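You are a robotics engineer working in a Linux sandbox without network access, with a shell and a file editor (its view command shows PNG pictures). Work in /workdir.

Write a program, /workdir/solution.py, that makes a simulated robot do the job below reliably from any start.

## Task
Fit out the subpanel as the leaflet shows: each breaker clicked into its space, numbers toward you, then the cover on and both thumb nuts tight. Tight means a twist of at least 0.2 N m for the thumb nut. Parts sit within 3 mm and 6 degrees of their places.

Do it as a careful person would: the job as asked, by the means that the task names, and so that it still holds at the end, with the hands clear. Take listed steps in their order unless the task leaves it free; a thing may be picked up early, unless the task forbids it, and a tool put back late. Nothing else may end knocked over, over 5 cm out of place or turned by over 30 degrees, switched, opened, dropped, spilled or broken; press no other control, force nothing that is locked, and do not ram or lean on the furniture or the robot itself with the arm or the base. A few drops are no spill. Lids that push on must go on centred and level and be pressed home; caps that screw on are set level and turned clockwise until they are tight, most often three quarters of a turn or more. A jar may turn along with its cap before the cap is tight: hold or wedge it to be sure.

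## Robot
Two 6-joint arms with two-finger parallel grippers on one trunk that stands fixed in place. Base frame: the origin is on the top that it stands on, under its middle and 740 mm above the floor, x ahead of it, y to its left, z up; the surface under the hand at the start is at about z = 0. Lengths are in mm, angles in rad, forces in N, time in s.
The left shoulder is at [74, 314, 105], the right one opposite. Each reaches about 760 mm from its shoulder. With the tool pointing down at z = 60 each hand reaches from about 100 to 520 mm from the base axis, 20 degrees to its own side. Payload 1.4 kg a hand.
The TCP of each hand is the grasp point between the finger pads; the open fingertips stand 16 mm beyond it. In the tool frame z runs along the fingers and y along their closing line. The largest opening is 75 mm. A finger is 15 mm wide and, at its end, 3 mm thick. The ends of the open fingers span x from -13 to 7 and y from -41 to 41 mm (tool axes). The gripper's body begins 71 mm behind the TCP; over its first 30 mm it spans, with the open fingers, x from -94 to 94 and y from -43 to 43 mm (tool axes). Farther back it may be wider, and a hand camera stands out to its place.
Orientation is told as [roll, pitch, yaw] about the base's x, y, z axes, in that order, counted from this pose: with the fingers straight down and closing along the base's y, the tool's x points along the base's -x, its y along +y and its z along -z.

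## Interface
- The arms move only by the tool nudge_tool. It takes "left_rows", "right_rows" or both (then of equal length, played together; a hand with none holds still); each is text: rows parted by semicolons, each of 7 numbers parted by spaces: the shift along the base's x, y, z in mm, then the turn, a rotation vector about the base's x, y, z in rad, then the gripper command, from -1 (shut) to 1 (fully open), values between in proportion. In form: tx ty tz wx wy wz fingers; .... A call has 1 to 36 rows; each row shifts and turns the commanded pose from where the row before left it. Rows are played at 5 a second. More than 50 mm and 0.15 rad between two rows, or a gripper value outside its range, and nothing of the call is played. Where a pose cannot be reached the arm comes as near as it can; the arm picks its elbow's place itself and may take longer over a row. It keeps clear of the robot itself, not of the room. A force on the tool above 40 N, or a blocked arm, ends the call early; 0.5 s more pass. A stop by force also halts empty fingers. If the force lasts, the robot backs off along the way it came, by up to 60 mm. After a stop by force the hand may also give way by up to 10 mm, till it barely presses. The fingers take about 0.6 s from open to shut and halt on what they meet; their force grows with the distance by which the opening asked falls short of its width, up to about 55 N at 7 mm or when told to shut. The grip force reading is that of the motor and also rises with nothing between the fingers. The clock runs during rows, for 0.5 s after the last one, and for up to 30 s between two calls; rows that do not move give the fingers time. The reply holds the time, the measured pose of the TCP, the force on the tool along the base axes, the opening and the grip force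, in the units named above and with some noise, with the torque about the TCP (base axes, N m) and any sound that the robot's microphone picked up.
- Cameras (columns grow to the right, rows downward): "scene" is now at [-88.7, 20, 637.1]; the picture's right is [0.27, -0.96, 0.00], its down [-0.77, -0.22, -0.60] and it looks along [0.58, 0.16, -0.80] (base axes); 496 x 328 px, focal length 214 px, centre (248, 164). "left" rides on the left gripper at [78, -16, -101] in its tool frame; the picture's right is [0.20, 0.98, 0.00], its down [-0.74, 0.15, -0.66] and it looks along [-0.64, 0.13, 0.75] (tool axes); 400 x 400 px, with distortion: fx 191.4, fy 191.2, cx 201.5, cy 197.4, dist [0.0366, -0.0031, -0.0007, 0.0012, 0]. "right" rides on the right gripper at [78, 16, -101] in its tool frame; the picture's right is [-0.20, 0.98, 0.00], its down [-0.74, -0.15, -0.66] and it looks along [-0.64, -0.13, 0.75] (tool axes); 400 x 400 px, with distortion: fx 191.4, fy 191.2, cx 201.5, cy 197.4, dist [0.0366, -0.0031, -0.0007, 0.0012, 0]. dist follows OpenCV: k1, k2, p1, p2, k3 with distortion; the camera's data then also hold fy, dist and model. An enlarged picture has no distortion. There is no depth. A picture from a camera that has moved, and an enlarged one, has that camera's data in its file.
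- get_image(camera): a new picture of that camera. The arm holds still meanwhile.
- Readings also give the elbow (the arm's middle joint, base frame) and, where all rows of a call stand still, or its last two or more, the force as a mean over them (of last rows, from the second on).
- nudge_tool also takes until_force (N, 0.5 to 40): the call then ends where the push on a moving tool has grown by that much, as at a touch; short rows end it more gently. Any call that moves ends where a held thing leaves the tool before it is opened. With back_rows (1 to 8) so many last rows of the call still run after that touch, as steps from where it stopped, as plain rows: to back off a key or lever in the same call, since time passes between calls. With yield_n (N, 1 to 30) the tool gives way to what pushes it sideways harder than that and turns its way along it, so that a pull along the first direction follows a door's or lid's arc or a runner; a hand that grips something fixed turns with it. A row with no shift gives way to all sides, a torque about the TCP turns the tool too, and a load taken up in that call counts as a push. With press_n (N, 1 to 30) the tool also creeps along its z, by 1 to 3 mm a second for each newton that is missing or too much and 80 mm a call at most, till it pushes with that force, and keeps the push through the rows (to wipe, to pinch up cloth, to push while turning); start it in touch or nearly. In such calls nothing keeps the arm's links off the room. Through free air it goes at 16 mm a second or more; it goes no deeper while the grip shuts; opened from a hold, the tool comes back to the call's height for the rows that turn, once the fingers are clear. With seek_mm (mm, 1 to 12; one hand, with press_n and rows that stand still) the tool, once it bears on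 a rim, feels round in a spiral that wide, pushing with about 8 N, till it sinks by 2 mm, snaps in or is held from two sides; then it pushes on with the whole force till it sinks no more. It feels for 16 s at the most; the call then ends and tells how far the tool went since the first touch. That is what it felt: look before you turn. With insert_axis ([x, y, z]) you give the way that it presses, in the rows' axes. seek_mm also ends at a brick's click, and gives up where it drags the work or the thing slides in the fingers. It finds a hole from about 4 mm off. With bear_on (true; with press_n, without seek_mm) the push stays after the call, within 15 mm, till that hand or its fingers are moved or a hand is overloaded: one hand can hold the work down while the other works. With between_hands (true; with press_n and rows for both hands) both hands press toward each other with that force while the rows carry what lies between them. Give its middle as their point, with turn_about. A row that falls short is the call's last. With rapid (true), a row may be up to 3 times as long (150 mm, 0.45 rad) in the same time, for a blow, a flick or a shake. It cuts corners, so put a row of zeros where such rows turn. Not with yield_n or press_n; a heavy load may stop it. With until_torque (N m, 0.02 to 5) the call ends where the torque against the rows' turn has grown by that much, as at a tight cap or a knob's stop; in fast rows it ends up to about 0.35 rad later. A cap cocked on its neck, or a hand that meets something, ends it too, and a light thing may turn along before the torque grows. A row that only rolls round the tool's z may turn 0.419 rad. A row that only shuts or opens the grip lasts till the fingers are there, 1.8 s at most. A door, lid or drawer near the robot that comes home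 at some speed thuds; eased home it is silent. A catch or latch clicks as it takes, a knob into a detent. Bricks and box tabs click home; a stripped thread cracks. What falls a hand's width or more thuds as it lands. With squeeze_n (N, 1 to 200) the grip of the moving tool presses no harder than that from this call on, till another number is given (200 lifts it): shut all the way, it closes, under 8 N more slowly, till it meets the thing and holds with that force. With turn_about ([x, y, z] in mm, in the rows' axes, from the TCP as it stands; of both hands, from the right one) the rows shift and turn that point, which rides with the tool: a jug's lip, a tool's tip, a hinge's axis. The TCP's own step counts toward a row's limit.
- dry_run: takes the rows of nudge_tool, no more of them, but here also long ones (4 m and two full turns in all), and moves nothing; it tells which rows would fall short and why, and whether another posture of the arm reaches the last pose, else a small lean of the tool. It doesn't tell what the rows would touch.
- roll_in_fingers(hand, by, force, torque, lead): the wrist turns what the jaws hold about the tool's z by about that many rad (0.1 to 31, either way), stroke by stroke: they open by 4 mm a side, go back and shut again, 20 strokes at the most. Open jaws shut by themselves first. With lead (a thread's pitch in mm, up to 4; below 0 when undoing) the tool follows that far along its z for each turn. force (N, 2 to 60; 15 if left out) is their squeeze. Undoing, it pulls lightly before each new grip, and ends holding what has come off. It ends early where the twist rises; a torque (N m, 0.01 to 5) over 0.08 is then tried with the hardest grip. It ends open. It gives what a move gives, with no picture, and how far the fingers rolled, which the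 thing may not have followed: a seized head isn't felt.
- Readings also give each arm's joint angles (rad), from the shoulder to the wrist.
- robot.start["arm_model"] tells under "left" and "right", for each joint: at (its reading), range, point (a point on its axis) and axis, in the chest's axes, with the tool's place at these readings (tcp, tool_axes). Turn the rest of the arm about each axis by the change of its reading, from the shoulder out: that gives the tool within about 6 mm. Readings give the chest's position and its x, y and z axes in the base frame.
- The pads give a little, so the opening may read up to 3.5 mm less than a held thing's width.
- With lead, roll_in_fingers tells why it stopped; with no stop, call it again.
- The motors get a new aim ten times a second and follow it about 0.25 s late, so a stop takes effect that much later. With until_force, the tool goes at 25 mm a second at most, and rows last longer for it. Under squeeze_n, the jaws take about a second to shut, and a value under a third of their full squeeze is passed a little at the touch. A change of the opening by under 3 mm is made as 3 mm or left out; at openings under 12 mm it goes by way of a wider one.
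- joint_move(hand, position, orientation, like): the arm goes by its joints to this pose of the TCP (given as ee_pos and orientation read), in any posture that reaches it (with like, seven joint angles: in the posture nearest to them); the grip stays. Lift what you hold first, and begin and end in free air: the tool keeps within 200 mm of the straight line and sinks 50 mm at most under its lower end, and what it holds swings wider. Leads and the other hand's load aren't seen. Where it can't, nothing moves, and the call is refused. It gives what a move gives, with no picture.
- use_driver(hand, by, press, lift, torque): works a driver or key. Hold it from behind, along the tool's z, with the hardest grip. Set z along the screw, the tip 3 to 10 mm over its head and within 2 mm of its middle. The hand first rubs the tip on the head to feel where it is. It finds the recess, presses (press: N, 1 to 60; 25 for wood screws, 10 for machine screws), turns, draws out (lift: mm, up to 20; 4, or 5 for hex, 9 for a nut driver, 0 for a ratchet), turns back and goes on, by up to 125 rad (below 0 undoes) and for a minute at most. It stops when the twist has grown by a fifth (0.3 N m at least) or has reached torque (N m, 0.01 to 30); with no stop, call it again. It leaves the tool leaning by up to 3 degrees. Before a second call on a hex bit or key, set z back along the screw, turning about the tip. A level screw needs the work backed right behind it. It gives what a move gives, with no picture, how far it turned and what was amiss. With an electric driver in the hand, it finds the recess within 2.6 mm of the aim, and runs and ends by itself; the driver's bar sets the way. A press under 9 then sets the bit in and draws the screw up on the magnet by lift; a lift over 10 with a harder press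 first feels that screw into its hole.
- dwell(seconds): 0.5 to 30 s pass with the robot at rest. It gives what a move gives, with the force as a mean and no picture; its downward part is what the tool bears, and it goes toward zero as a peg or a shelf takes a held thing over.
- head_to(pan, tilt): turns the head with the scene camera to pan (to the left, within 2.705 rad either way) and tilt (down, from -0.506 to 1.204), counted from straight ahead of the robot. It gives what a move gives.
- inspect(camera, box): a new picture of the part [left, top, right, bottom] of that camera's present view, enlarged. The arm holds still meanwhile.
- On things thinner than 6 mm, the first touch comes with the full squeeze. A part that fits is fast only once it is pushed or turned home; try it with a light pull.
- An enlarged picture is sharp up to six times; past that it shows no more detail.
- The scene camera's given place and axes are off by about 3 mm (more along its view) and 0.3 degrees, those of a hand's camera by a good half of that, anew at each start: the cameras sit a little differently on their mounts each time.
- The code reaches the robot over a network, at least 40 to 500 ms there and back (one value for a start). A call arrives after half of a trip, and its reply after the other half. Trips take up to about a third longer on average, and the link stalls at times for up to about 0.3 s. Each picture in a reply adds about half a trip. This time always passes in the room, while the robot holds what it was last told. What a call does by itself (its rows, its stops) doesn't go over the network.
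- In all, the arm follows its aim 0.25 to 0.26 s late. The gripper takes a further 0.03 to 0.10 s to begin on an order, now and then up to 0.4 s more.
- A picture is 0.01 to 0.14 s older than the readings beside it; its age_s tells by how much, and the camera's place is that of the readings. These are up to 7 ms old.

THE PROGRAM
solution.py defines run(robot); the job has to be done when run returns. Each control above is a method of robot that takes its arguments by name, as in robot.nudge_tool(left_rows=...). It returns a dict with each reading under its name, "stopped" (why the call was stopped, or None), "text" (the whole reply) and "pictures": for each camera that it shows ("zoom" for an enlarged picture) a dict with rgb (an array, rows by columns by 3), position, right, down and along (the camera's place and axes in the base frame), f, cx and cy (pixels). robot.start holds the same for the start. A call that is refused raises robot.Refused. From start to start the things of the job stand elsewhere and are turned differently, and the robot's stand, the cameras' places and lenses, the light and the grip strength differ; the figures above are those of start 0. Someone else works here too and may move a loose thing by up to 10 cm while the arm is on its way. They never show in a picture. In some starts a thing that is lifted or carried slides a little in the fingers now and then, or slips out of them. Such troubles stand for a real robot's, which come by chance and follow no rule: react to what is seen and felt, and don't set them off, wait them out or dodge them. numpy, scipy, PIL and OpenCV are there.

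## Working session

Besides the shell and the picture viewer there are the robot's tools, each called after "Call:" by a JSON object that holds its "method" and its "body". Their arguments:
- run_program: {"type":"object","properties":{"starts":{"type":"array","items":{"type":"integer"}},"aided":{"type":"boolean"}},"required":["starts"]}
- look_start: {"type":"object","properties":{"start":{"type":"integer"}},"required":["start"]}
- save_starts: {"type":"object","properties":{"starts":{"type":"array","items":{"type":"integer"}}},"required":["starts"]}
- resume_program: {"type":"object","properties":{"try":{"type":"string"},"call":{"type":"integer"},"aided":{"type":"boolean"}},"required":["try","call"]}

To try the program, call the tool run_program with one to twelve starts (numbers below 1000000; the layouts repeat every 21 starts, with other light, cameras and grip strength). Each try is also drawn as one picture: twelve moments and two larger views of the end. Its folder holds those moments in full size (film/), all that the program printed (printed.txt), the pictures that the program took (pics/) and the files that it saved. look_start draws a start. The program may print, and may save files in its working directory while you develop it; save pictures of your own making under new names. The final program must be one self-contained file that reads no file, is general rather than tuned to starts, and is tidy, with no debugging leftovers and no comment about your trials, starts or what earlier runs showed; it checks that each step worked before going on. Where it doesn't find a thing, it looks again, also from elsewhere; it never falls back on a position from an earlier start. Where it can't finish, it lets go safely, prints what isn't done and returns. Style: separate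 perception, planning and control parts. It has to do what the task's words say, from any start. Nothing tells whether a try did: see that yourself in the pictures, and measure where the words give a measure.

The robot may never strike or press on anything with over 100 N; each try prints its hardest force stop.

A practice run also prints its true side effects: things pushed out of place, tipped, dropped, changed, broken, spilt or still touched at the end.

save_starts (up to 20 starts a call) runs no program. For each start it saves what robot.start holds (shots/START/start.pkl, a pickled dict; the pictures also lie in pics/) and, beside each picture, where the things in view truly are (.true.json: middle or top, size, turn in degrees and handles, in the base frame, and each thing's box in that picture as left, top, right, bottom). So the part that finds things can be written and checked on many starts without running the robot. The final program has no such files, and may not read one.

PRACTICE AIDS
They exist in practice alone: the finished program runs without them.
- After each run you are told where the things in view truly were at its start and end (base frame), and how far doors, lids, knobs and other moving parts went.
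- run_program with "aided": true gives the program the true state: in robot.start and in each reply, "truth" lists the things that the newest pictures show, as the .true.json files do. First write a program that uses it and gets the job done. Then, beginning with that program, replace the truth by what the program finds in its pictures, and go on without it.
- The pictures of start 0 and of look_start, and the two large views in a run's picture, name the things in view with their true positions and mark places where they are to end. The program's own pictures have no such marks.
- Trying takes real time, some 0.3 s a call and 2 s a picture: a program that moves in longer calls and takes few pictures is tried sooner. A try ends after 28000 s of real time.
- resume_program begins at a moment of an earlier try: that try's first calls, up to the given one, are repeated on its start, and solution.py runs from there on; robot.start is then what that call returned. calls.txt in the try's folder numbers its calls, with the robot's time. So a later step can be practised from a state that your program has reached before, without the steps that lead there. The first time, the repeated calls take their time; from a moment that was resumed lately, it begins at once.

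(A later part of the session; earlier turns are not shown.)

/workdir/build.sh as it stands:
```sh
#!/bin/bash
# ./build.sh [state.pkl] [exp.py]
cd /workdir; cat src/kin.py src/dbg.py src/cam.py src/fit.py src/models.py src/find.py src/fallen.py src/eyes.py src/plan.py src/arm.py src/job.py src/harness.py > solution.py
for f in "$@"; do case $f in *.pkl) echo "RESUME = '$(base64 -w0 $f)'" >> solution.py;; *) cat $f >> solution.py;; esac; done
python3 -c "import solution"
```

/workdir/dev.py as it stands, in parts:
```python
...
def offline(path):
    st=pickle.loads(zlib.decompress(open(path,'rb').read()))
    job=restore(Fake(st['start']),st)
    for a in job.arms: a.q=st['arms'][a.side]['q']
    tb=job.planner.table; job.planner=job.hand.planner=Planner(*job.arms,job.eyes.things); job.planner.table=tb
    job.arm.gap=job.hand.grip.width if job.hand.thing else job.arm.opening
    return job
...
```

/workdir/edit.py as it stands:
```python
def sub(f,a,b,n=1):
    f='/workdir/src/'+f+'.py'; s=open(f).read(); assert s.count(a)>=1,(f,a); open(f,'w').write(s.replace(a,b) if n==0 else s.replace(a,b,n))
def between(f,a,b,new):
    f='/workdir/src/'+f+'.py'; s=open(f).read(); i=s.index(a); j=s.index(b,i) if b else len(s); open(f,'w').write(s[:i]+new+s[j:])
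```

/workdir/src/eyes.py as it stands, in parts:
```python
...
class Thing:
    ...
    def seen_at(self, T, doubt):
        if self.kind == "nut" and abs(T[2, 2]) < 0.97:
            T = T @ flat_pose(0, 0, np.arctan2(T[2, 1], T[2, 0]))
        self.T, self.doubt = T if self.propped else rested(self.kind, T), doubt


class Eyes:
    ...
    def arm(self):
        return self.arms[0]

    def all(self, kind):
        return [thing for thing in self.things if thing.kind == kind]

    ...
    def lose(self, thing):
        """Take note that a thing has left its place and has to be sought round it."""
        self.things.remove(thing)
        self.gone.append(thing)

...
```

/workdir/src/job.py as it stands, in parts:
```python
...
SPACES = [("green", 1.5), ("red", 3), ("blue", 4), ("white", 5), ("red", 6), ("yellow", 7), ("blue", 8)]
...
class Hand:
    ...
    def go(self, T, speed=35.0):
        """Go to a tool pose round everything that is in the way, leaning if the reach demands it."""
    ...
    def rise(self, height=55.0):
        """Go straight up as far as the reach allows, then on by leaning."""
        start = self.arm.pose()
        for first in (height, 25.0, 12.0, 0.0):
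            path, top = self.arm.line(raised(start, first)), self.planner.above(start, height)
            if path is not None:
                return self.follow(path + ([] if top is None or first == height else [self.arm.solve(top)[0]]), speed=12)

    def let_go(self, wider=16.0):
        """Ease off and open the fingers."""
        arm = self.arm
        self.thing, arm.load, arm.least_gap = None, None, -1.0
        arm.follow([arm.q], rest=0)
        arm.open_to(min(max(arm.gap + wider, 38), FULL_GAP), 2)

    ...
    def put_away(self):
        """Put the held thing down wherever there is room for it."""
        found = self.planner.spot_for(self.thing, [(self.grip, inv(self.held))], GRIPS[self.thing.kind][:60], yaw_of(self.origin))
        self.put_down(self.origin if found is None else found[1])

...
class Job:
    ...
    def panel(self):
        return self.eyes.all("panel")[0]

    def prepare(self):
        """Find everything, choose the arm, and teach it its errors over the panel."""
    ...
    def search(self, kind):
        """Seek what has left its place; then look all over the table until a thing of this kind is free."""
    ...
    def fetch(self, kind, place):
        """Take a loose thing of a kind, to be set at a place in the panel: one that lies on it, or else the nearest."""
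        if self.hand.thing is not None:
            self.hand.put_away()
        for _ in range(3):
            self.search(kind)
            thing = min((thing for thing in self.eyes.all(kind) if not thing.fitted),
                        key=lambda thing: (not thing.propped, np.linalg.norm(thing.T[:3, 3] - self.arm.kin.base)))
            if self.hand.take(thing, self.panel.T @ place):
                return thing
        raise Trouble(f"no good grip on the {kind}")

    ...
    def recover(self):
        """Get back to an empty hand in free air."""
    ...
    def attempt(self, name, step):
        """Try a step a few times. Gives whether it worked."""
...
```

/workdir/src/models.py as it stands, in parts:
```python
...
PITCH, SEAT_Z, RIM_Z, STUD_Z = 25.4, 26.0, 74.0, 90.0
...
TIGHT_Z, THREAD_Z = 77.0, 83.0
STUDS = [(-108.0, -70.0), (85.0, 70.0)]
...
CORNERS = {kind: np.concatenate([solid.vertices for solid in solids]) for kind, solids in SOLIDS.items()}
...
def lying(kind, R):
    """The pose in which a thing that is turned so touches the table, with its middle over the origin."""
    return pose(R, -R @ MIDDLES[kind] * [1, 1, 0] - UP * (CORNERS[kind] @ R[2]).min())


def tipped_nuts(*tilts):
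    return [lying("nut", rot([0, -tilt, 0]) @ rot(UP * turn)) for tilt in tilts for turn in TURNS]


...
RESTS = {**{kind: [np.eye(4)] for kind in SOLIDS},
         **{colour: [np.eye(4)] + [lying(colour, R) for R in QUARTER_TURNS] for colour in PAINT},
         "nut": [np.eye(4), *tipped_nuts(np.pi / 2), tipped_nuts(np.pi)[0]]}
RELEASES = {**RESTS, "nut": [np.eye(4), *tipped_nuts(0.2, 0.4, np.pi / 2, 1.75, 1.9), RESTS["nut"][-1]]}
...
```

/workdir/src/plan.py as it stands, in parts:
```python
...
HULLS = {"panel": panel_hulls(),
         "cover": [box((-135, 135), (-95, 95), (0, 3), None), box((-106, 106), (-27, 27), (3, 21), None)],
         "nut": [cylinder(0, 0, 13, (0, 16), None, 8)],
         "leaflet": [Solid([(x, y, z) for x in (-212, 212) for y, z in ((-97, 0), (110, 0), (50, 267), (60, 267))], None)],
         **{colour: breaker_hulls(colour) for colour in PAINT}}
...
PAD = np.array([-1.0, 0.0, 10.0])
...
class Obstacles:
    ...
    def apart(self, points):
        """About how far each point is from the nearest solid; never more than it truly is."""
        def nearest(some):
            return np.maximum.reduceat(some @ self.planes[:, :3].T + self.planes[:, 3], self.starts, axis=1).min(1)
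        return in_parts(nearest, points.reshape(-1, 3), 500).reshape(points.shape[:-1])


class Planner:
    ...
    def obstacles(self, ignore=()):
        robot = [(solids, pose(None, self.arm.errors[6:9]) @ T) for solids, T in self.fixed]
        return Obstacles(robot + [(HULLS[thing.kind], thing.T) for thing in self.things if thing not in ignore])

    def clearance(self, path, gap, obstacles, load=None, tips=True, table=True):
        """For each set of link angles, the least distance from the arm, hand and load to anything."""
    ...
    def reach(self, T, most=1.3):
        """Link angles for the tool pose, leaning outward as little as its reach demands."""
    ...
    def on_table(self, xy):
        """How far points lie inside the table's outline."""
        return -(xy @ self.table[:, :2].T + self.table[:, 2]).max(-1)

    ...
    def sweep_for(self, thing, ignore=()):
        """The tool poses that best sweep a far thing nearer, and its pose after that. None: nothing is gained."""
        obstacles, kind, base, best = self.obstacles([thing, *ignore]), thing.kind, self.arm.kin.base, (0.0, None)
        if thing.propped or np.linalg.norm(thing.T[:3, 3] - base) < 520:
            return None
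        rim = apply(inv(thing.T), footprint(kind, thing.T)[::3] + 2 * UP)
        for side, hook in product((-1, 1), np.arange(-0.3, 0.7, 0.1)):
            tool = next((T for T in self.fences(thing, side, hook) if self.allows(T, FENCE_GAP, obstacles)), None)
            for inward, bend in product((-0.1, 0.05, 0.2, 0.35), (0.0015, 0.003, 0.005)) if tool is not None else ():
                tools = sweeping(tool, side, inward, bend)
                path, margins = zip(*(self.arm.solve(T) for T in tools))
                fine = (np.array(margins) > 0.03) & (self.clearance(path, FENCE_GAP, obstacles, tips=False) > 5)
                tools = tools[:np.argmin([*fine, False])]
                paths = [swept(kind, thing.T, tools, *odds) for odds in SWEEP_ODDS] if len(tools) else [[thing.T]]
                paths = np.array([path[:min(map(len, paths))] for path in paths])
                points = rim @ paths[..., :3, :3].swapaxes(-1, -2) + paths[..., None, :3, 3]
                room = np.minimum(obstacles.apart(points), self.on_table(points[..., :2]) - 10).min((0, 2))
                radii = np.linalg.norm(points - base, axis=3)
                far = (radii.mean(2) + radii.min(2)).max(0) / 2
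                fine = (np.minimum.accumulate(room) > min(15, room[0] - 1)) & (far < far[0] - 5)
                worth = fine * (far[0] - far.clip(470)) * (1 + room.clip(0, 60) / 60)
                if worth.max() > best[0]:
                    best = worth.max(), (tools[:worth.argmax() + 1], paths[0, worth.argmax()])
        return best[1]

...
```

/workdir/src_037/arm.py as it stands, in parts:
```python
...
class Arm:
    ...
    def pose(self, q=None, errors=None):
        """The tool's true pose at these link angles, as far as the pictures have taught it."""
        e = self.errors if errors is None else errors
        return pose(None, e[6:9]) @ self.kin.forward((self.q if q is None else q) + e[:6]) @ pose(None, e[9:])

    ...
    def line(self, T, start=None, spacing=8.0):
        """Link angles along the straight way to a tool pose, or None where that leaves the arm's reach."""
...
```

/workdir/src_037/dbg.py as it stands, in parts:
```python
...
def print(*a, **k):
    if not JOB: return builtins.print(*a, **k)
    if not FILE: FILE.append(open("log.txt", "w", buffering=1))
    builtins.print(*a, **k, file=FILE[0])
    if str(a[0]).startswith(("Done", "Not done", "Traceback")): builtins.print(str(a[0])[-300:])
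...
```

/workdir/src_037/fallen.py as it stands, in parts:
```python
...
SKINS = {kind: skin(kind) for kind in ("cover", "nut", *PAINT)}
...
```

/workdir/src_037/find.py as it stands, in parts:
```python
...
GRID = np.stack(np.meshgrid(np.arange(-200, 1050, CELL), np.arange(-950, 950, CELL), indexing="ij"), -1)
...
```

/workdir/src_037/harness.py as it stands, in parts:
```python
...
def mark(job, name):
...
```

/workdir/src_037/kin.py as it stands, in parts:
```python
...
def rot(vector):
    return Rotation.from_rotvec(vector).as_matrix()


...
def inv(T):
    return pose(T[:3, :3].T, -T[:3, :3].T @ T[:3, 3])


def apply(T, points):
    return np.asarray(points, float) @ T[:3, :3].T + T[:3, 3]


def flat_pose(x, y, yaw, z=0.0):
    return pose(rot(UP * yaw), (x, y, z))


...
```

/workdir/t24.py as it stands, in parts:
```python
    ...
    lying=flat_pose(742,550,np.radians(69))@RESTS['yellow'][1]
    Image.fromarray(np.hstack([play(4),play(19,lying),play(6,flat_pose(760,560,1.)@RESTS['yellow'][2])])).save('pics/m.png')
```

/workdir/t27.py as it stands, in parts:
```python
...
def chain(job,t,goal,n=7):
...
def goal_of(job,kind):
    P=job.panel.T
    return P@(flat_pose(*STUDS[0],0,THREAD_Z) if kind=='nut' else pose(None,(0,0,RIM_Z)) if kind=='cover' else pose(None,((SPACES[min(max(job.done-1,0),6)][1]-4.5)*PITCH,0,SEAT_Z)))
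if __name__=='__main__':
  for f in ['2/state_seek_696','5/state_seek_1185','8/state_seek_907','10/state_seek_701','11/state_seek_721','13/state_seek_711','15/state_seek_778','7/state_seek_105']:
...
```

```bash
cd /workdir; cat > t28.py <<'E'
from t27 import *
rng=np.random.default_rng(int(sys.argv[1])); N=int(sys.argv[2])
files=[f for f in glob.glob('runs/03[37]_start*/state_step*.pkl') if int(f.split('step')[1].split('_')[0]) in (1,2,3,4,5,6,7,9,10)]
res=[]
for i in range(N):
    f=files[rng.integers(len(files))]; job=offline(f); pl=job.planner
    kind=SPACES[job.done-1][0] if job.done<8 else 'nut'
    c=[t for t in job.eyes.all(kind) if not t.fitted]
    if not c: continue
    t=min(c,key=lambda t:np.linalg.norm(t.T[:3,3]-job.arm.kin.base)); ob=pl.obstacles([t]); P=job.panel.T
    rests=RESTS[kind][1:3]*3+RESTS[kind]+[lying(kind,rot([a,0,0])) for a in (2.36,-2.36,2.76)] if kind!='nut' else [tipped_nuts(a)[0] for a in (0,.73,np.pi/2,np.pi/2,np.pi)]
    mode=rng.uniform()<.6
    for k in range(200):
        xy=t.T[:2,3]+rng.normal(size=2)*25 if mode else t.T[:2,3]+(P[:2,3]-t.T[:2,3])*rng.uniform()+rng.normal(size=2)*70
        T=flat_pose(*xy,rng.uniform(0,7))@rests[rng.integers(len(rests))]
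        if ob.apart(apply(T,SKINS[kind][0])).min()>0.5 and pl.on_table(xy)>20: break
    t.T=T; t.seen_at(T,3); t0=time.time()
    ok,o=chain(job,t,goal_of(job,kind),10); res.append(ok)
    print('ok  ' if ok else 'FAIL',f[5:],kind,'lift' if mode else 'way',xy.round(),'r%.0f'%np.linalg.norm(xy-job.arm.kin.base[:2]),'room %.0f'%ob.apart(apply(T,SKINS[kind][0])).min(),'tilt%.0f'%np.degrees(np.arccos(np.clip(T[2,2],-1,1))),o,'%.0fs'%(time.time()-t0),flush=True)
    if not ok: pickle.dump((f,kind,T,job.eyes.things.index(t)),open(f'/tmp/fail_{sys.argv[1]}_{i}.pkl','wb'))
print(sum(res),len(res))
E
export OMP_NUM_THREADS=1; (timeout 540 python3 t28.py 1 70 > /tmp/mc1.txt 2>&1 &) ; timeout 540 python3 t28.py 2 70 > /tmp/mc2.txt 2>&1; sleep 20; cat /tmp/mc1.txt /tmp/mc2.txt | cut -c1-4 | sort | uniq -c; grep -h -v "^ok" /tmp/mc1.txt /tmp/mc2.txt | cut -c1-230
```

```text
      1   o+
      1 /wor
      1 61 7
      1 63 7
     16 FAIL
    124 ok  
/workdir/t27.py:13: RuntimeWarning: invalid value encountered in arccos
  o+=' '+('' if m[0] is t else m[0].kind[:3]+':')+desc(m[1])+'/%.0f'%np.degrees(np.arccos(-(m[0].T@m[1].T)[2,2]))
FAIL 033_start82/state_step6_263.pkl yellow lift [732. 498.] r701 room 10 tilt90  ???(0 picks) 4s
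FAIL 033_start80/state_step9_311.pkl nut way [ 653. -480.] r619 room 160 tilt42  ???(0 picks) 1s
FAIL 037_start2/state_step7_403.pkl blue lift [684. 541.] r669 room 28 tilt135  ???(0 picks) 0s
FAIL 033_start72/state_step6_277.pkl yellow lift [716. 601.] r722 room 58 tilt90  ???(0 picks) 1s
FAIL 037_start11/state_step3_212.pkl blue lift [ 69. -93.] r393 room 21 tilt90  ???(0 picks) 1s
FAIL 033_start75/state_step6_292.pkl yellow lift [585. 690.] r654 room 8 tilt90  ???(0 picks) 6s
FAIL 033_start73/state_step7_359.pkl blue lift [630. 548.] r622 room 71 tilt158  ???(0 picks) 0s
63 70
FAIL 033_start74/state_step6_255.pkl yellow lift [603. 605.] r623 room 25 tilt135  ???(0 picks) 0s
FAIL 037_start2/state_step6_300.pkl yellow lift [642. 640.] r674 room 10 tilt135  ???(0 picks) 0s
FAIL 037_start6/state_step9_434.pkl nut way [470.  16.] r499 room 9 tilt42  ???(0 picks) 1s
FAIL 037_start19/state_step5_239.pkl red lift [612. 330.] r553 room 37 tilt90  sweep ???(0 picks) 5s
FAIL 033_start81/state_step6_313.pkl yellow lift [599. 612.] r623 room 36 tilt90  sweep ???(0 picks) 7s
FAIL 037_start15/state_step5_161.pkl red way [534. 506.] r517 room 49 tilt135  ???(0 picks) 0s
FAIL 033_start74/state_step6_255.pkl yellow lift [595. 645.] r637 room 60 tilt135  ???(0 picks) 0s
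FAIL 037_start8/state_step7_553.pkl blue lift [660. 502.] r633 room 59 tilt135  ???(0 picks) 0s
FAIL 037_start6/state_step6_229.pkl yellow lift [759. 569.] r749 room 98 tilt158  ???(0 picks) 0s
61 70
```

```bash
cd /workdir; python3 - <<'E'
from edit import *
sub('plan','''        if thing.propped or np.linalg.norm(thing.T[:3, 3] - base) < 520:
''','''        if apply(thing.T, CORNERS[kind])[:, 2].min() > 6 or np.linalg.norm(thing.T[:3, 3] - base) < 480:
''')
E
cat > t29.py <<'E'
from t27 import *
def drawmap(pl,th,extra=(),c=None,k=.45,S=400):
    im=np.full((S,S,3),255,np.uint8)
    f=lambda p:np.round(np.c_[S/2-(np.asarray(p)[:,1]-c[1])*k,S/2-(np.asarray(p)[:,0]-c[0])*k]).astype(np.int32)
    g=GRID[::3,::3].reshape(-1,2)
    for p in f(g[pl.on_table(g)>0]): cv2.circle(im,tuple(int(v) for v in p),1,(220,200,170),-1)
    for sol,T in pl.fixed+[(HULLS[t.kind],t.T) for t in th]:
        for s in sol: cv2.polylines(im,[cv2.convexHull(f(apply(T,s.vertices)))],True,(0,0,0))
    for T,kk,col in extra:
        for s in HULLS[kk]: cv2.polylines(im,[cv2.convexHull(f(apply(T,s.vertices)))],True,col,2)
    cv2.line(im,tuple(int(v) for v in f([c])[0]),tuple(int(v) for v in f([pl.arm.kin.base])[0]),(0,160,0))
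    return im
if __name__=='__main__':
  ims=[]
  for g in sorted(glob.glob('/tmp/fail_*.pkl')):
    f,kind,T,i=pickle.load(open(g,'rb')); job=offline(f); t=job.eyes.things[i]; t.T=T; t.seen_at(T,3)
    ok,o=chain(job,t,goal_of(job,kind),10); print(ok,g[10:],f[5:],kind,'r%.0f'%np.linalg.norm(T[:2,3]-job.arm.kin.base[:2]),'tilt%.0f'%np.degrees(np.arccos(T[2,2])),o,flush=True)
    if not ok:
        im=drawmap(job.planner,job.eyes.things,[(T,kind,(255,0,0)),(t.T,kind,(0,0,255))],T[:2,3],.7); cv2.putText(im,g[10:-4],(5,15),0,.5,(0,0,0)); ims.append(im)
  while len(ims)%4: ims.append(ims[0]*0)
  Image.fromarray(np.vstack([np.hstack(ims[i:i+4]) for i in range(0,len(ims),4)])).save('pics/m.png')
E
python3 t29.py 2>&1 | cut -c1-200
```

```text
True 1_15.pkl 033_start80/state_step9_311.pkl nut r619 tilt42  sweep A-0.8/3>11 A0.2/10
True 1_32.pkl 037_start2/state_step7_403.pkl blue r670 tilt135  sweep C-1.6/49>90 B-0.6/56>0 A0.2/10
False 1_53.pkl 033_start72/state_step6_277.pkl yellow r756 tilt90  ???(0 picks)
False 1_55.pkl 037_start11/state_step3_212.pkl blue r383 tilt90  ???(0 picks)
False 1_62.pkl 033_start75/state_step6_292.pkl yellow r621 tilt90  ???(0 picks)
True 1_68.pkl 033_start73/state_step7_359.pkl blue r624 tilt158  sweep B-1.8/57>90 B1.0/34>0 A0.2/10
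False 1_8.pkl 033_start82/state_step6_263.pkl yellow r731 tilt90  ???(0 picks)
False 2_11.pkl 037_start2/state_step6_300.pkl yellow r675 tilt135  ???(0 picks)
False 2_14.pkl 037_start6/state_step9_434.pkl nut r500 tilt42  ???(0 picks)
False 2_30.pkl 037_start19/state_step5_239.pkl red r543 tilt90  sweep ???(0 picks)
False 2_37.pkl 033_start81/state_step6_313.pkl yellow r589 tilt90  sweep ???(0 picks)
True 2_39.pkl 037_start15/state_step5_161.pkl red r516 tilt135  sweep B-2.9/34>135 B1.8/34>90 B1.0/34>0 A0.2/10
True 2_43.pkl 033_start74/state_step6_255.pkl yellow r630 tilt135  sweep B2.7/22>135 B-1.6/45>90 B1.0/34>0 A0.2/10
True 2_58.pkl 037_start8/state_step7_553.pkl blue r622 tilt135  sweep B2.7/22>135 B-1.8/34>90 B1.0/34>0 A0.2/10
True 2_61.pkl 037_start6/state_step6_229.pkl yellow r742 tilt158  sweep sweep blu:A0.7/39>0 B-2.6/56>90 B1.0/34>0 A0.2/10
True 2_8.pkl 033_start74/state_step6_255.pkl yellow r617 tilt135  sweep B2.7/22>135 B-1.4/56>90 B-0.6/56>0 A0.2/10
```

View /workdir/pics/m.png

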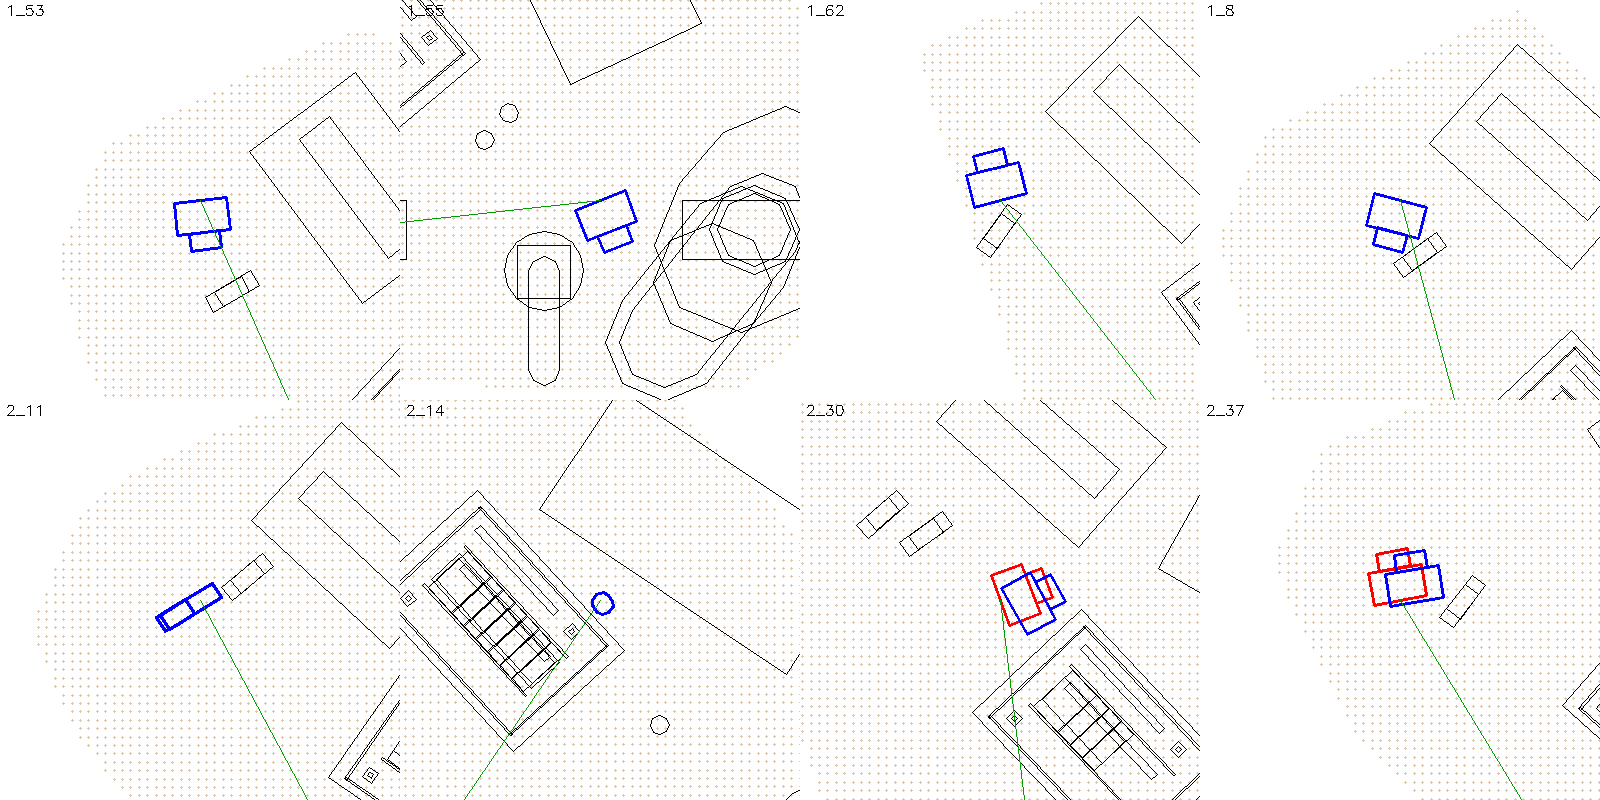

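```bash
cd /workdir
cat > exp.py <<'E'
RNG = np.random.default_rng(int(__import__('time').time() * 1000) % 2**31)
def EXPERIMENT(job):
    job.prepare(); hand, arm = job.hand, job.arm; out = []; bad = set()
    for kind in ["nut", "white", "nut", "green", "nut", "yellow", "nut", "blue", "nut", "red", "nut"]:
        if kind in bad or arm.reply["time_s"] > 1300: continue
        place = flat_pose(*STUDS[0], 0, THREAD_Z) if kind == "nut" else pose(None, (0.5 * PITCH, 0, SEAT_Z))
        if not job.attempt(kind, lambda: job.fetch(kind, place)): out.append(kind + ":nofetch"); bad.add(kind); continue
        try:
            for _ in range(50):
                T = pose(None, [*RNG.normal(size=2) * 40, RNG.uniform(-10, 70)]) @ arm.pose()
                q = job.planner.reach(T); p = apply(inv(job.panel.T) @ T, PAD)
                if q is not None and job.planner.clearance(q, 60, job.planner.obstacles([hand.thing]), (kind, hand.held))[0] > 5 and (abs(p[0]) > 170 or abs(p[1]) > 130) and job.planner.on_table(T[:2, 3]) > 70:
                    hand.go(T); break
            T = pose(rot(RNG.normal(size=3) * [.25, .25, 0]) @ arm.pose()[:3, :3], arm.pose()[:3, 3]); q = job.planner.reach(T)
            if q is not None and job.planner.clearance(q, 60, job.planner.obstacles([hand.thing]), (kind, hand.held))[0] > 3: hand.go(T)
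            print("DROP", kind, hand.thing.T[:3, 3])
            thing = hand.thing; hand.let_go(12); job.eyes.lose(thing); hand.rise(40)
        except Trouble as e:
            print("Trouble in exp", e); job.recover()
        t0 = arm.reply["time_s"]
        def again():
            job.search(kind)
            job.fetch(kind, place)
        mark(job, "dropped")
        for _ in range(1):
            ok = job.attempt(kind + " again", again)
        out.append("%s:%s/%.0f" % (kind, "ok" if ok else "FAIL", arm.reply["time_s"] - t0))
        if not ok: bad.add(kind); job.eyes.gone.clear()
        else: job.attempt("away", lambda: hand.thing and hand.put_away())
    print("Done " + " ".join(out))
E
python3 - <<'E'
from edit import *
sub('job','key=lambda thing: (not thing.propped, np.linalg.norm(thing.T[:3, 3] - self.arm.kin.base)))','key=lambda thing: (not thing.propped, not thing.fallen, np.linalg.norm(thing.T[:3, 3] - self.arm.kin.base)))')
E
./build.sh exp.py
```

```text
(no output)
```

Call:
{"method": "run_program", "body": {"starts": [2,3,5,7,8,10,11,13,15,17,18,1], "aided": true}}

```text
start 2: the program ran to its end; ended at 1254 s after 716 calls; force stops 0; side effects: none; picture: runs/038_start2/film.png
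truly, at the start (base frame, mm): kitchen subpanel middle [396.0, 241.0, 45.0], turned -125.0 degrees; panel cover middle [741.0, 375.0, 11.0], turned -133.0 degrees; green double breaker middle [56.0, 95.0, 36.0], turned -107.0 degrees; red breaker middle [518.0, 424.0, 36.0], turned -150.0 degrees; blue breaker middle [137.0, -6.0, 36.0], turned -145.0 degrees; white breaker middle [537.0, 530.0, 36.0], turned -158.0 degrees; red breaker middle [151.0, 150.0, 36.0], turned -103.0 degrees; yellow breaker middle [612.0, 630.0, 36.0], turned -102.0 degrees; blue breaker middle [680.0, 541.0, 36.0], turned -141.0 degrees; thumb nut middle [373.0, -25.0, 8.0], turned -117.0 degrees; thumb nut middle [243.0, 83.0, 8.0], turned -131.0 degrees; subpanel leaflet middle [573.0, -45.0, 133.0], turned -142.0 degrees
truly, at the end (base frame, mm): 
Done nut:ok/55 white:ok/34 nut:ok/48 green:ok/14 nut:FAIL/351 yellow:ok/155 blue:ok/116 red:ok/84

start 3: the program ran to its end; ended at 1401 s after 768 calls; force stops 0; side effects: none; picture: runs/038_start3/film.png
truly, at the start (base frame, mm): kitchen subpanel middle [387.0, 176.0, 45.0], turned -134.0 degrees; panel cover middle [768.0, 300.0, 11.0], turned -147.0 degrees; green double breaker middle [139.0, -22.0, 36.0], turned -102.0 degrees; red breaker middle [460.0, 398.0, 36.0], turned -115.0 degrees; blue breaker middle [118.0, -188.0, 36.0], turned -166.0 degrees; white breaker middle [544.0, 341.0, 36.0], turned -114.0 degrees; red breaker middle [162.0, 100.0, 36.0], turned -138.0 degrees; yellow breaker middle [697.0, 540.0, 36.0], turned -130.0 degrees; blue breaker middle [556.0, 422.0, 36.0], turned -129.0 degrees; thumb nut middle [435.0, -98.0, 8.0], turned -147.0 degrees; thumb nut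 middle [334.0, -69.0, 8.0], turned -133.0 degrees; subpanel leaflet middle [587.0, -182.0, 133.0], turned -134.0 degrees
truly, at the end (base frame, mm): 
Done nut:ok/141 white:ok/175 nut:ok/134 green:ok/129 nut:ok/356 yellow:ok/126

start 5: the program ran to its end; ended at 1521 s after 687 calls; force stops 0; side effects: none; picture: runs/038_start5/film.png
truly, at the start (base frame, mm): kitchen subpanel middle [412.0, 151.0, 45.0], turned -146.0 degrees; panel cover middle [747.0, 291.0, 11.0], turned -133.0 degrees; green double breaker middle [149.0, 93.0, 36.0], turned -136.0 degrees; red breaker middle [472.0, 413.0, 36.0], turned -137.0 degrees; blue breaker middle [132.0, 8.0, 36.0], turned -119.0 degrees; white breaker middle [564.0, 364.0, 36.0], turned -111.0 degrees; red breaker middle [247.0, 23.0, 36.0], turned -144.0 degrees; yellow breaker middle [646.0, 538.0, 36.0], turned -93.0 degrees; blue breaker middle [548.0, 492.0, 36.0], turned -160.0 degrees; thumb nut middle [433.0, -93.0, 8.0], turned -125.0 degrees; thumb nut middle [217.0, -63.0, 8.0], turned -164.0 degrees; subpanel leaflet middle [572.0, -143.0, 133.0], turned -136.0 degrees
truly, at the end (base frame, mm): kitchen subpanel middle [412.0, 151.0, 45.0], turned -146.0 degrees; panel cover middle [747.0, 291.0, 11.0], turned -133.0 degrees; green double breaker middle [91.0, 92.0, 25.0], turned -41.0 degrees; red breaker middle [472.0, 413.0, 36.0], turned -137.0 degrees; blue breaker middle [132.0, 8.0, 36.0], turned -119.0 degrees; red breaker middle [247.0, 23.0, 36.0], turned -144.0 degrees; yellow breaker middle [646.0, 538.0, 36.0], turned -93.0 degrees; blue breaker middle [360.0, 529.0, 36.0], turned -146.0 degrees; thumb nut middle [433.0, -93.0, 8.0], turned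 -125.0 degrees; thumb nut middle [212.0, -75.0, 8.0], turned 157.0 degrees; subpanel leaflet middle [572.0, -143.0, 133.0], turned -136.0 degrees
Done nut:ok/207 white:ok/192 nut:ok/176 green:FAIL/252 nut:FAIL/426

start 7: the program ran to its end; ended at 1361 s after 676 calls; force stops 0; side effects: none; picture: runs/038_start7/film.png
truly, at the start (base frame, mm): kitchen subpanel middle [397.0, 208.0, 45.0], turned -134.0 degrees; panel cover middle [754.0, 312.0, 11.0], turned -124.0 degrees; green double breaker middle [75.0, 77.0, 36.0], turned -154.0 degrees; red breaker middle [547.0, 410.0, 36.0], turned -166.0 degrees; blue breaker middle [131.0, -37.0, 36.0], turned -155.0 degrees; white breaker middle [503.0, 546.0, 36.0], turned -119.0 degrees; red breaker middle [194.0, 120.0, 36.0], turned -118.0 degrees; yellow breaker middle [649.0, 584.0, 36.0], turned -139.0 degrees; blue breaker middle [663.0, 495.0, 36.0], turned -127.0 degrees; thumb nut middle [282.0, 23.0, 8.0], turned -118.0 degrees; thumb nut middle [199.0, 7.0, 8.0], turned -120.0 degrees; subpanel leaflet middle [523.0, 4.0, 133.0], turned -135.0 degrees
truly, at the end (base frame, mm): kitchen subpanel middle [397.0, 208.0, 45.0], turned -134.0 degrees; panel cover middle [754.0, 312.0, 11.0], turned -124.0 degrees; green double breaker middle [217.0, -139.0, 36.0], turned 153.0 degrees; red breaker middle [547.0, 410.0, 36.0], turned -166.0 degrees; blue breaker middle [131.0, -38.0, 36.0], turned -156.0 degrees; white breaker middle [364.0, 540.0, 36.0], turned -29.0 degrees; red breaker middle [197.0, 127.0, 36.0], turned -124.0 degrees; yellow breaker middle [391.0, 444.0, 36.0], turned -60.0 degrees; blue breaker middle [663.0, 495.0, 36.0], turned -127.0 degrees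; thumb nut middle [282.0, 23.0, 8.0], turned -118.0 degrees; thumb nut middle [220.0, -21.0, 8.0], turned -156.0 degrees
Done nut:ok/104 white:ok/96 nut:ok/52 green:ok/150 nut:ok/51 yellow:ok/133

start 8: the program ran to its end; ended at 1601 s after 800 calls; force stops 0; side effects: none; picture: runs/038_start8/film.png
truly, at the start (base frame, mm): kitchen subpanel middle [403.0, 216.0, 45.0], turned -128.0 degrees; panel cover middle [790.0, 345.0, 11.0], turned -148.0 degrees; green double breaker middle [162.0, -12.0, 36.0], turned -143.0 degrees; red breaker middle [517.0, 424.0, 36.0], turned -134.0 degrees; blue breaker middle [88.0, 71.0, 36.0], turned -160.0 degrees; white breaker middle [582.0, 473.0, 36.0], turned -142.0 degrees; red breaker middle [251.0, 14.0, 36.0], turned -129.0 degrees; yellow breaker middle [658.0, 580.0, 36.0], turned -158.0 degrees; blue breaker middle [658.0, 489.0, 36.0], turned -133.0 degrees; thumb nut middle [431.0, -1.0, 8.0], turned -160.0 degrees; thumb nut middle [224.0, -56.0, 8.0], turned -120.0 degrees; subpanel leaflet middle [589.0, -133.0, 133.0], turned -140.0 degrees
truly, at the end (base frame, mm): kitchen subpanel middle [403.0, 216.0, 45.0], turned -128.0 degrees; panel cover middle [790.0, 345.0, 11.0], turned -148.0 degrees; green double breaker middle [140.0, -54.0, 36.0], turned -147.0 degrees; red breaker middle [518.0, 424.0, 36.0], turned -134.0 degrees; blue breaker middle [88.0, 71.0, 36.0], turned -160.0 degrees; white breaker middle [366.0, 534.0, 36.0], turned -30.0 degrees; red breaker middle [251.0, 15.0, 36.0], turned -127.0 degrees; yellow breaker middle [417.0, 472.0, 36.0], turned -128.0 degrees; blue breaker middle [658.0, 489.0, 36.0], turned -133.0 degrees; thumb nut middle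 [431.0, -1.0, 8.0], turned -160.0 degrees; thumb nut middle [253.0, -76.0, 8.0], turned 16.0 degrees
Done nut:ok/58 white:ok/165 nut:ok/330 green:ok/88 nut:ok/196 yellow:ok/215

start 10: the program ran to its end; ended at 4640 s after 2414 calls; force stops 0; side effects: none; picture: runs/038_start10/film.png
truly, at the start (base frame, mm): kitchen subpanel middle [319.0, 245.0, 45.0], turned -140.0 degrees; panel cover middle [688.0, 349.0, 11.0], turned -146.0 degrees; green double breaker middle [19.0, 127.0, 36.0], turned -120.0 degrees; red breaker middle [468.0, 393.0, 36.0], turned -110.0 degrees; blue breaker middle [92.0, -62.0, 36.0], turned -140.0 degrees; white breaker middle [406.0, 511.0, 36.0], turned -136.0 degrees; red breaker middle [147.0, 79.0, 36.0], turned -154.0 degrees; yellow breaker middle [544.0, 669.0, 36.0], turned -94.0 degrees; blue breaker middle [607.0, 531.0, 36.0], turned -171.0 degrees; thumb nut middle [212.0, 16.0, 8.0], turned -114.0 degrees; thumb nut middle [179.0, -48.0, 8.0], turned -134.0 degrees; subpanel leaflet middle [454.0, 8.0, 133.0], turned -137.0 degrees
truly, at the end (base frame, mm): kitchen subpanel middle [319.0, 245.0, 45.0], turned -140.0 degrees; panel cover middle [688.0, 349.0, 11.0], turned -146.0 degrees; green double breaker middle [19.0, 127.0, 36.0], turned -120.0 degrees; red breaker middle [468.0, 393.0, 36.0], turned -110.0 degrees; blue breaker middle [92.0, -62.0, 36.0], turned -140.0 degrees; white breaker middle [362.0, 534.0, 36.0], turned -120.0 degrees; red breaker middle [147.0, 79.0, 36.0], turned -154.0 degrees; yellow breaker middle [544.0, 669.0, 36.0], turned -94.0 degrees; blue breaker middle [607.0, 531.0, 36.0], turned -171.0 degrees; thumb nut middle [231.0, 5.0, 8.0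], turned -35.0 degrees; thumb nut middle [179.0, -48.0, 8.0], turned -134.0 degrees; subpanel leaflet middle [454.0, 7.0, 133.0], turned -137.0 degrees
Done nut:ok/271 white:ok/100 nut:FAIL/4143

start 11: the program ran to its end; ended at 1385 s after 718 calls; force stops 0; side effects: none; picture: runs/038_start11/film.png
truly, at the start (base frame, mm): kitchen subpanel middle [360.0, 270.0, 45.0], turned -140.0 degrees; panel cover middle [784.0, 344.0, 11.0], turned -149.0 degrees; green double breaker middle [149.0, 0.0, 36.0], turned -140.0 degrees; red breaker middle [489.0, 481.0, 36.0], turned -142.0 degrees; blue breaker middle [85.0, -84.0, 36.0], turned -148.0 degrees; white breaker middle [590.0, 499.0, 36.0], turned -131.0 degrees; red breaker middle [250.0, 106.0, 36.0], turned -136.0 degrees; yellow breaker middle [602.0, 623.0, 36.0], turned -159.0 degrees; blue breaker middle [683.0, 534.0, 36.0], turned -160.0 degrees; thumb nut middle [195.0, 84.0, 8.0], turned -161.0 degrees; thumb nut middle [233.0, 50.0, 8.0], turned -119.0 degrees; subpanel leaflet middle [503.0, -38.0, 133.0], turned -155.0 degrees
truly, at the end (base frame, mm): kitchen subpanel middle [360.0, 270.0, 45.0], turned -140.0 degrees; panel cover middle [784.0, 344.0, 11.0], turned -149.0 degrees; green double breaker middle [168.0, -55.0, 36.0], turned -140.0 degrees; blue breaker middle [85.0, -84.0, 36.0], turned -148.0 degrees; red breaker middle [250.0, 106.0, 36.0], turned -136.0 degrees; thumb nut middle [254.0, 4.0, 8.0], turned 107.0 degrees; thumb nut middle [232.0, 59.0, 8.0], turned -115.0 degrees; subpanel leaflet middle [503.0, -38.0, 133.0], turned -155.0 degrees
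Done nut:ok/51 white:ok/146 nut:ok/220 green:ok/83 nut:ok/141 yellow:ok/131 nut:ok/184

start 13: the program ran to its end; ended at 1440 s after 818 calls; force stops 0; side effects: none; picture: runs/038_start13/film.png
truly, at the start (base frame, mm): kitchen subpanel middle [394.0, 137.0, 45.0], turned -142.0 degrees; panel cover middle [752.0, 340.0, 11.0], turned -136.0 degrees; green double breaker middle [116.0, -20.0, 36.0], turned -151.0 degrees; red breaker middle [553.0, 282.0, 36.0], turned -129.0 degrees; blue breaker middle [86.0, -146.0, 36.0], turned -116.0 degrees; white breaker middle [452.0, 410.0, 36.0], turned -101.0 degrees; red breaker middle [136.0, 81.0, 36.0], turned -116.0 degrees; yellow breaker middle [565.0, 449.0, 36.0], turned -127.0 degrees; blue breaker middle [621.0, 496.0, 36.0], turned -141.0 degrees; thumb nut middle [222.0, -42.0, 8.0], turned -147.0 degrees; thumb nut middle [209.0, 12.0, 8.0], turned -157.0 degrees; subpanel leaflet middle [672.0, -70.0, 133.0], turned -135.0 degrees
truly, at the end (base frame, mm): kitchen subpanel middle [394.0, 137.0, 45.0], turned -142.0 degrees; panel cover middle [754.0, 339.0, 11.0], turned -135.0 degrees; green double breaker middle [108.0, -78.0, 36.0], turned -151.0 degrees; blue breaker middle [222.0, -135.0, 36.0], turned -88.0 degrees; red breaker middle [136.0, 81.0, 36.0], turned -116.0 degrees; thumb nut middle [221.0, -42.0, 8.0], turned -149.0 degrees; thumb nut middle [276.0, -16.0, 8.0], turned 70.0 degrees; subpanel leaflet middle [672.0, -70.0, 133.0], turned -135.0 degrees
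Done nut:ok/45 white:ok/147 nut:ok/46 green:ok/190 nut:ok/54 yellow:ok/482 nut:ok/112

start 15: the program ran to its end; ended at 1151 s after 628 calls; force stops 0; side effects: none; picture: runs/038_start15/film.png
truly, at the start (base frame, mm): kitchen subpanel middle [359.0, 339.0, 45.0], turned -142.0 degrees; panel cover middle [725.0, 440.0, 11.0], turned -134.0 degrees; green double breaker middle [114.0, 136.0, 36.0], turned -149.0 degrees; red breaker middle [515.0, 492.0, 36.0], turned -139.0 degrees; blue breaker middle [147.0, 11.0, 36.0], turned -151.0 degrees; white breaker middle [423.0, 559.0, 36.0], turned -129.0 degrees; red breaker middle [233.0, 176.0, 36.0], turned -120.0 degrees; yellow breaker middle [569.0, 679.0, 36.0], turned -141.0 degrees; blue breaker middle [622.0, 562.0, 36.0], turned -162.0 degrees; thumb nut middle [331.0, 49.0, 8.0], turned -141.0 degrees; thumb nut middle [213.0, 76.0, 8.0], turned -165.0 degrees; subpanel leaflet middle [615.0, 37.0, 133.0], turned -136.0 degrees
truly, at the end (base frame, mm): kitchen subpanel middle [359.0, 339.0, 45.0], turned -142.0 degrees; panel cover middle [725.0, 440.0, 11.0], turned -134.0 degrees; green double breaker middle [274.0, -28.0, 36.0], turned -136.0 degrees; blue breaker middle [161.0, -83.0, 36.0], turned -172.0 degrees; red breaker middle [161.0, 57.0, 36.0], turned -142.0 degrees; blue breaker middle [622.0, 562.0, 36.0], turned -162.0 degrees; thumb nut middle [331.0, 49.0, 8.0], turned -141.0 degrees; thumb nut middle [246.0, 144.0, 8.0], turned 127.0 degrees
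Done nut:FAIL/326 white:ok/100 green:ok/134 yellow:ok/147 blue:ok/40 red:ok/121

start 17: the program ran to its end; ended at 1582 s after 943 calls; force stops 0; side effects: none; picture: runs/038_start17/film.png
truly, at the start (base frame, mm): kitchen subpanel middle [379.0, -281.0, 45.0], turned -45.0 degrees; panel cover middle [311.0, 127.0, 11.0], turned -38.0 degrees; green double breaker middle [503.0, -521.0, 36.0], turned -36.0 degrees; red breaker middle [155.0, -176.0, 36.0], turned -50.0 degrees; blue breaker middle [729.0, -447.0, 36.0], turned -63.0 degrees; white breaker middle [165.0, -49.0, 36.0], turned -45.0 degrees; red breaker middle [495.0, -425.0, 36.0], turned -44.0 degrees; yellow breaker middle [67.0, -120.0, 36.0], turned -23.0 degrees; blue breaker middle [126.0, 34.0, 36.0], turned -15.0 degrees; thumb nut middle [586.0, -283.0, 8.0], turned -11.0 degrees; thumb nut middle [540.0, -445.0, 8.0], turned -15.0 degrees; subpanel leaflet middle [671.0, -58.0, 133.0], turned -39.0 degrees
truly, at the end (base frame, mm): kitchen subpanel middle [379.0, -281.0, 45.0], turned -45.0 degrees; panel cover middle [311.0, 127.0, 11.0], turned -38.0 degrees; green double breaker middle [450.0, -585.0, 36.0], turned -89.0 degrees; red breaker middle [155.0, -176.0, 36.0], turned -51.0 degrees; blue breaker middle [729.0, -447.0, 36.0], turned -63.0 degrees; white breaker middle [251.0, -60.0, 36.0], turned -29.0 degrees; red breaker middle [364.0, -529.0, 36.0], turned -45.0 degrees; yellow breaker middle [193.0, 23.0, 36.0], turned 30.0 degrees; blue breaker middle [126.0, 34.0, 36.0], turned -15.0 degrees; thumb nut middle [586.0, -283.0, 8.0], turned -11.0 degrees; thumb nut middle [418.0, -86.0, 8.0], turned 68.0 degrees
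Done nut:ok/206 white:ok/72 nut:ok/213 green:ok/240 nut:ok/140 yellow:ok/393

start 18: the program ran to its end; ended at 1394 s after 854 calls; force stops 0; side effects: none; picture: runs/038_start18/film.png
truly, at the start (base frame, mm): kitchen subpanel middle [392.0, 181.0, 45.0], turned -131.0 degrees; panel cover middle [753.0, 175.0, 11.0], turned -145.0 degrees; green double breaker middle [111.0, 18.0, 36.0], turned -126.0 degrees; red breaker middle [489.0, 428.0, 36.0], turned -175.0 degrees; blue breaker middle [163.0, -200.0, 36.0], turned -118.0 degrees; white breaker middle [587.0, 396.0, 36.0], turned -142.0 degrees; red breaker middle [173.0, 85.0, 36.0], turned -163.0 degrees; yellow breaker middle [628.0, 557.0, 36.0], turned -111.0 degrees; blue breaker middle [562.0, 511.0, 36.0], turned -127.0 degrees; thumb nut middle [410.0, -60.0, 8.0], turned -174.0 degrees; thumb nut middle [236.0, -27.0, 8.0], turned -134.0 degrees; subpanel leaflet middle [512.0, -190.0, 133.0], turned -126.0 degrees
truly, at the end (base frame, mm): kitchen subpanel middle [392.0, 181.0, 45.0], turned -131.0 degrees; panel cover middle [753.0, 175.0, 11.0], turned -145.0 degrees; green double breaker middle [169.0, -80.0, 36.0], turned -113.0 degrees; red breaker middle [489.0, 428.0, 36.0], turned -175.0 degrees; blue breaker middle [136.0, -230.0, 12.0], turned 24.0 degrees; white breaker middle [387.0, 505.0, 36.0], turned -31.0 degrees; red breaker middle [173.0, 85.0, 36.0], turned -163.0 degrees; yellow breaker middle [441.0, 615.0, 36.0], turned -130.0 degrees; blue breaker middle [416.0, 417.0, 36.0], turned -98.0 degrees; thumb nut middle [410.0, -60.0, 8.0], turned -174.0 degrees; thumb nut middle [281.0, -24.0, 8.0], turned 28.0 degrees
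Done nut:ok/210 white:ok/74 nut:ok/48 green:ok/37 nut:ok/47 yellow:ok/102 nut:ok/364 blue:ok/58

start 1: the program ran to its end; ended at 1747 s after 914 calls; force stops 0; side effects: none; picture: runs/038_start1/film.png
truly, at the start (base frame, mm): kitchen subpanel middle [355.0, 185.0, 45.0], turned -143.0 degrees; panel cover middle [787.0, 239.0, 11.0], turned -122.0 degrees; green double breaker middle [127.0, -37.0, 36.0], turned -148.0 degrees; red breaker middle [505.0, 353.0, 36.0], turned -114.0 degrees; blue breaker middle [115.0, -188.0, 36.0], turned -120.0 degrees; white breaker middle [615.0, 371.0, 36.0], turned -114.0 degrees; red breaker middle [224.0, -10.0, 36.0], turned -126.0 degrees; yellow breaker middle [712.0, 479.0, 36.0], turned -146.0 degrees; blue breaker middle [589.0, 506.0, 36.0], turned -101.0 degrees; thumb nut middle [416.0, -17.0, 8.0], turned -156.0 degrees; thumb nut middle [232.0, -123.0, 8.0], turned -167.0 degrees; subpanel leaflet middle [570.0, -126.0, 133.0], turned -123.0 degrees
truly, at the end (base frame, mm): kitchen subpanel middle [355.0, 185.0, 45.0], turned -143.0 degrees; panel cover middle [787.0, 240.0, 11.0], turned -122.0 degrees; green double breaker middle [136.0, -78.0, 36.0], turned -116.0 degrees; red breaker middle [505.0, 353.0, 36.0], turned -114.0 degrees; blue breaker middle [115.0, -188.0, 36.0], turned -120.0 degrees; white breaker middle [382.0, 472.0, 36.0], turned -153.0 degrees; red breaker middle [223.0, -10.0, 36.0], turned -126.0 degrees; yellow breaker middle [297.0, 420.0, 36.0], turned -177.0 degrees; blue breaker middle [382.0, 552.0, 36.0], turned -114.0 degrees; thumb nut middle [416.0, -17.0, 8.0], turned -156.0 degrees; thumb nut middle [306.0, -78.0, 8.0], turned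 -38.0 degrees
Done nut:ok/66 white:ok/84 nut:ok/64 green:ok/54 nut:ok/309 yellow:ok/41
```

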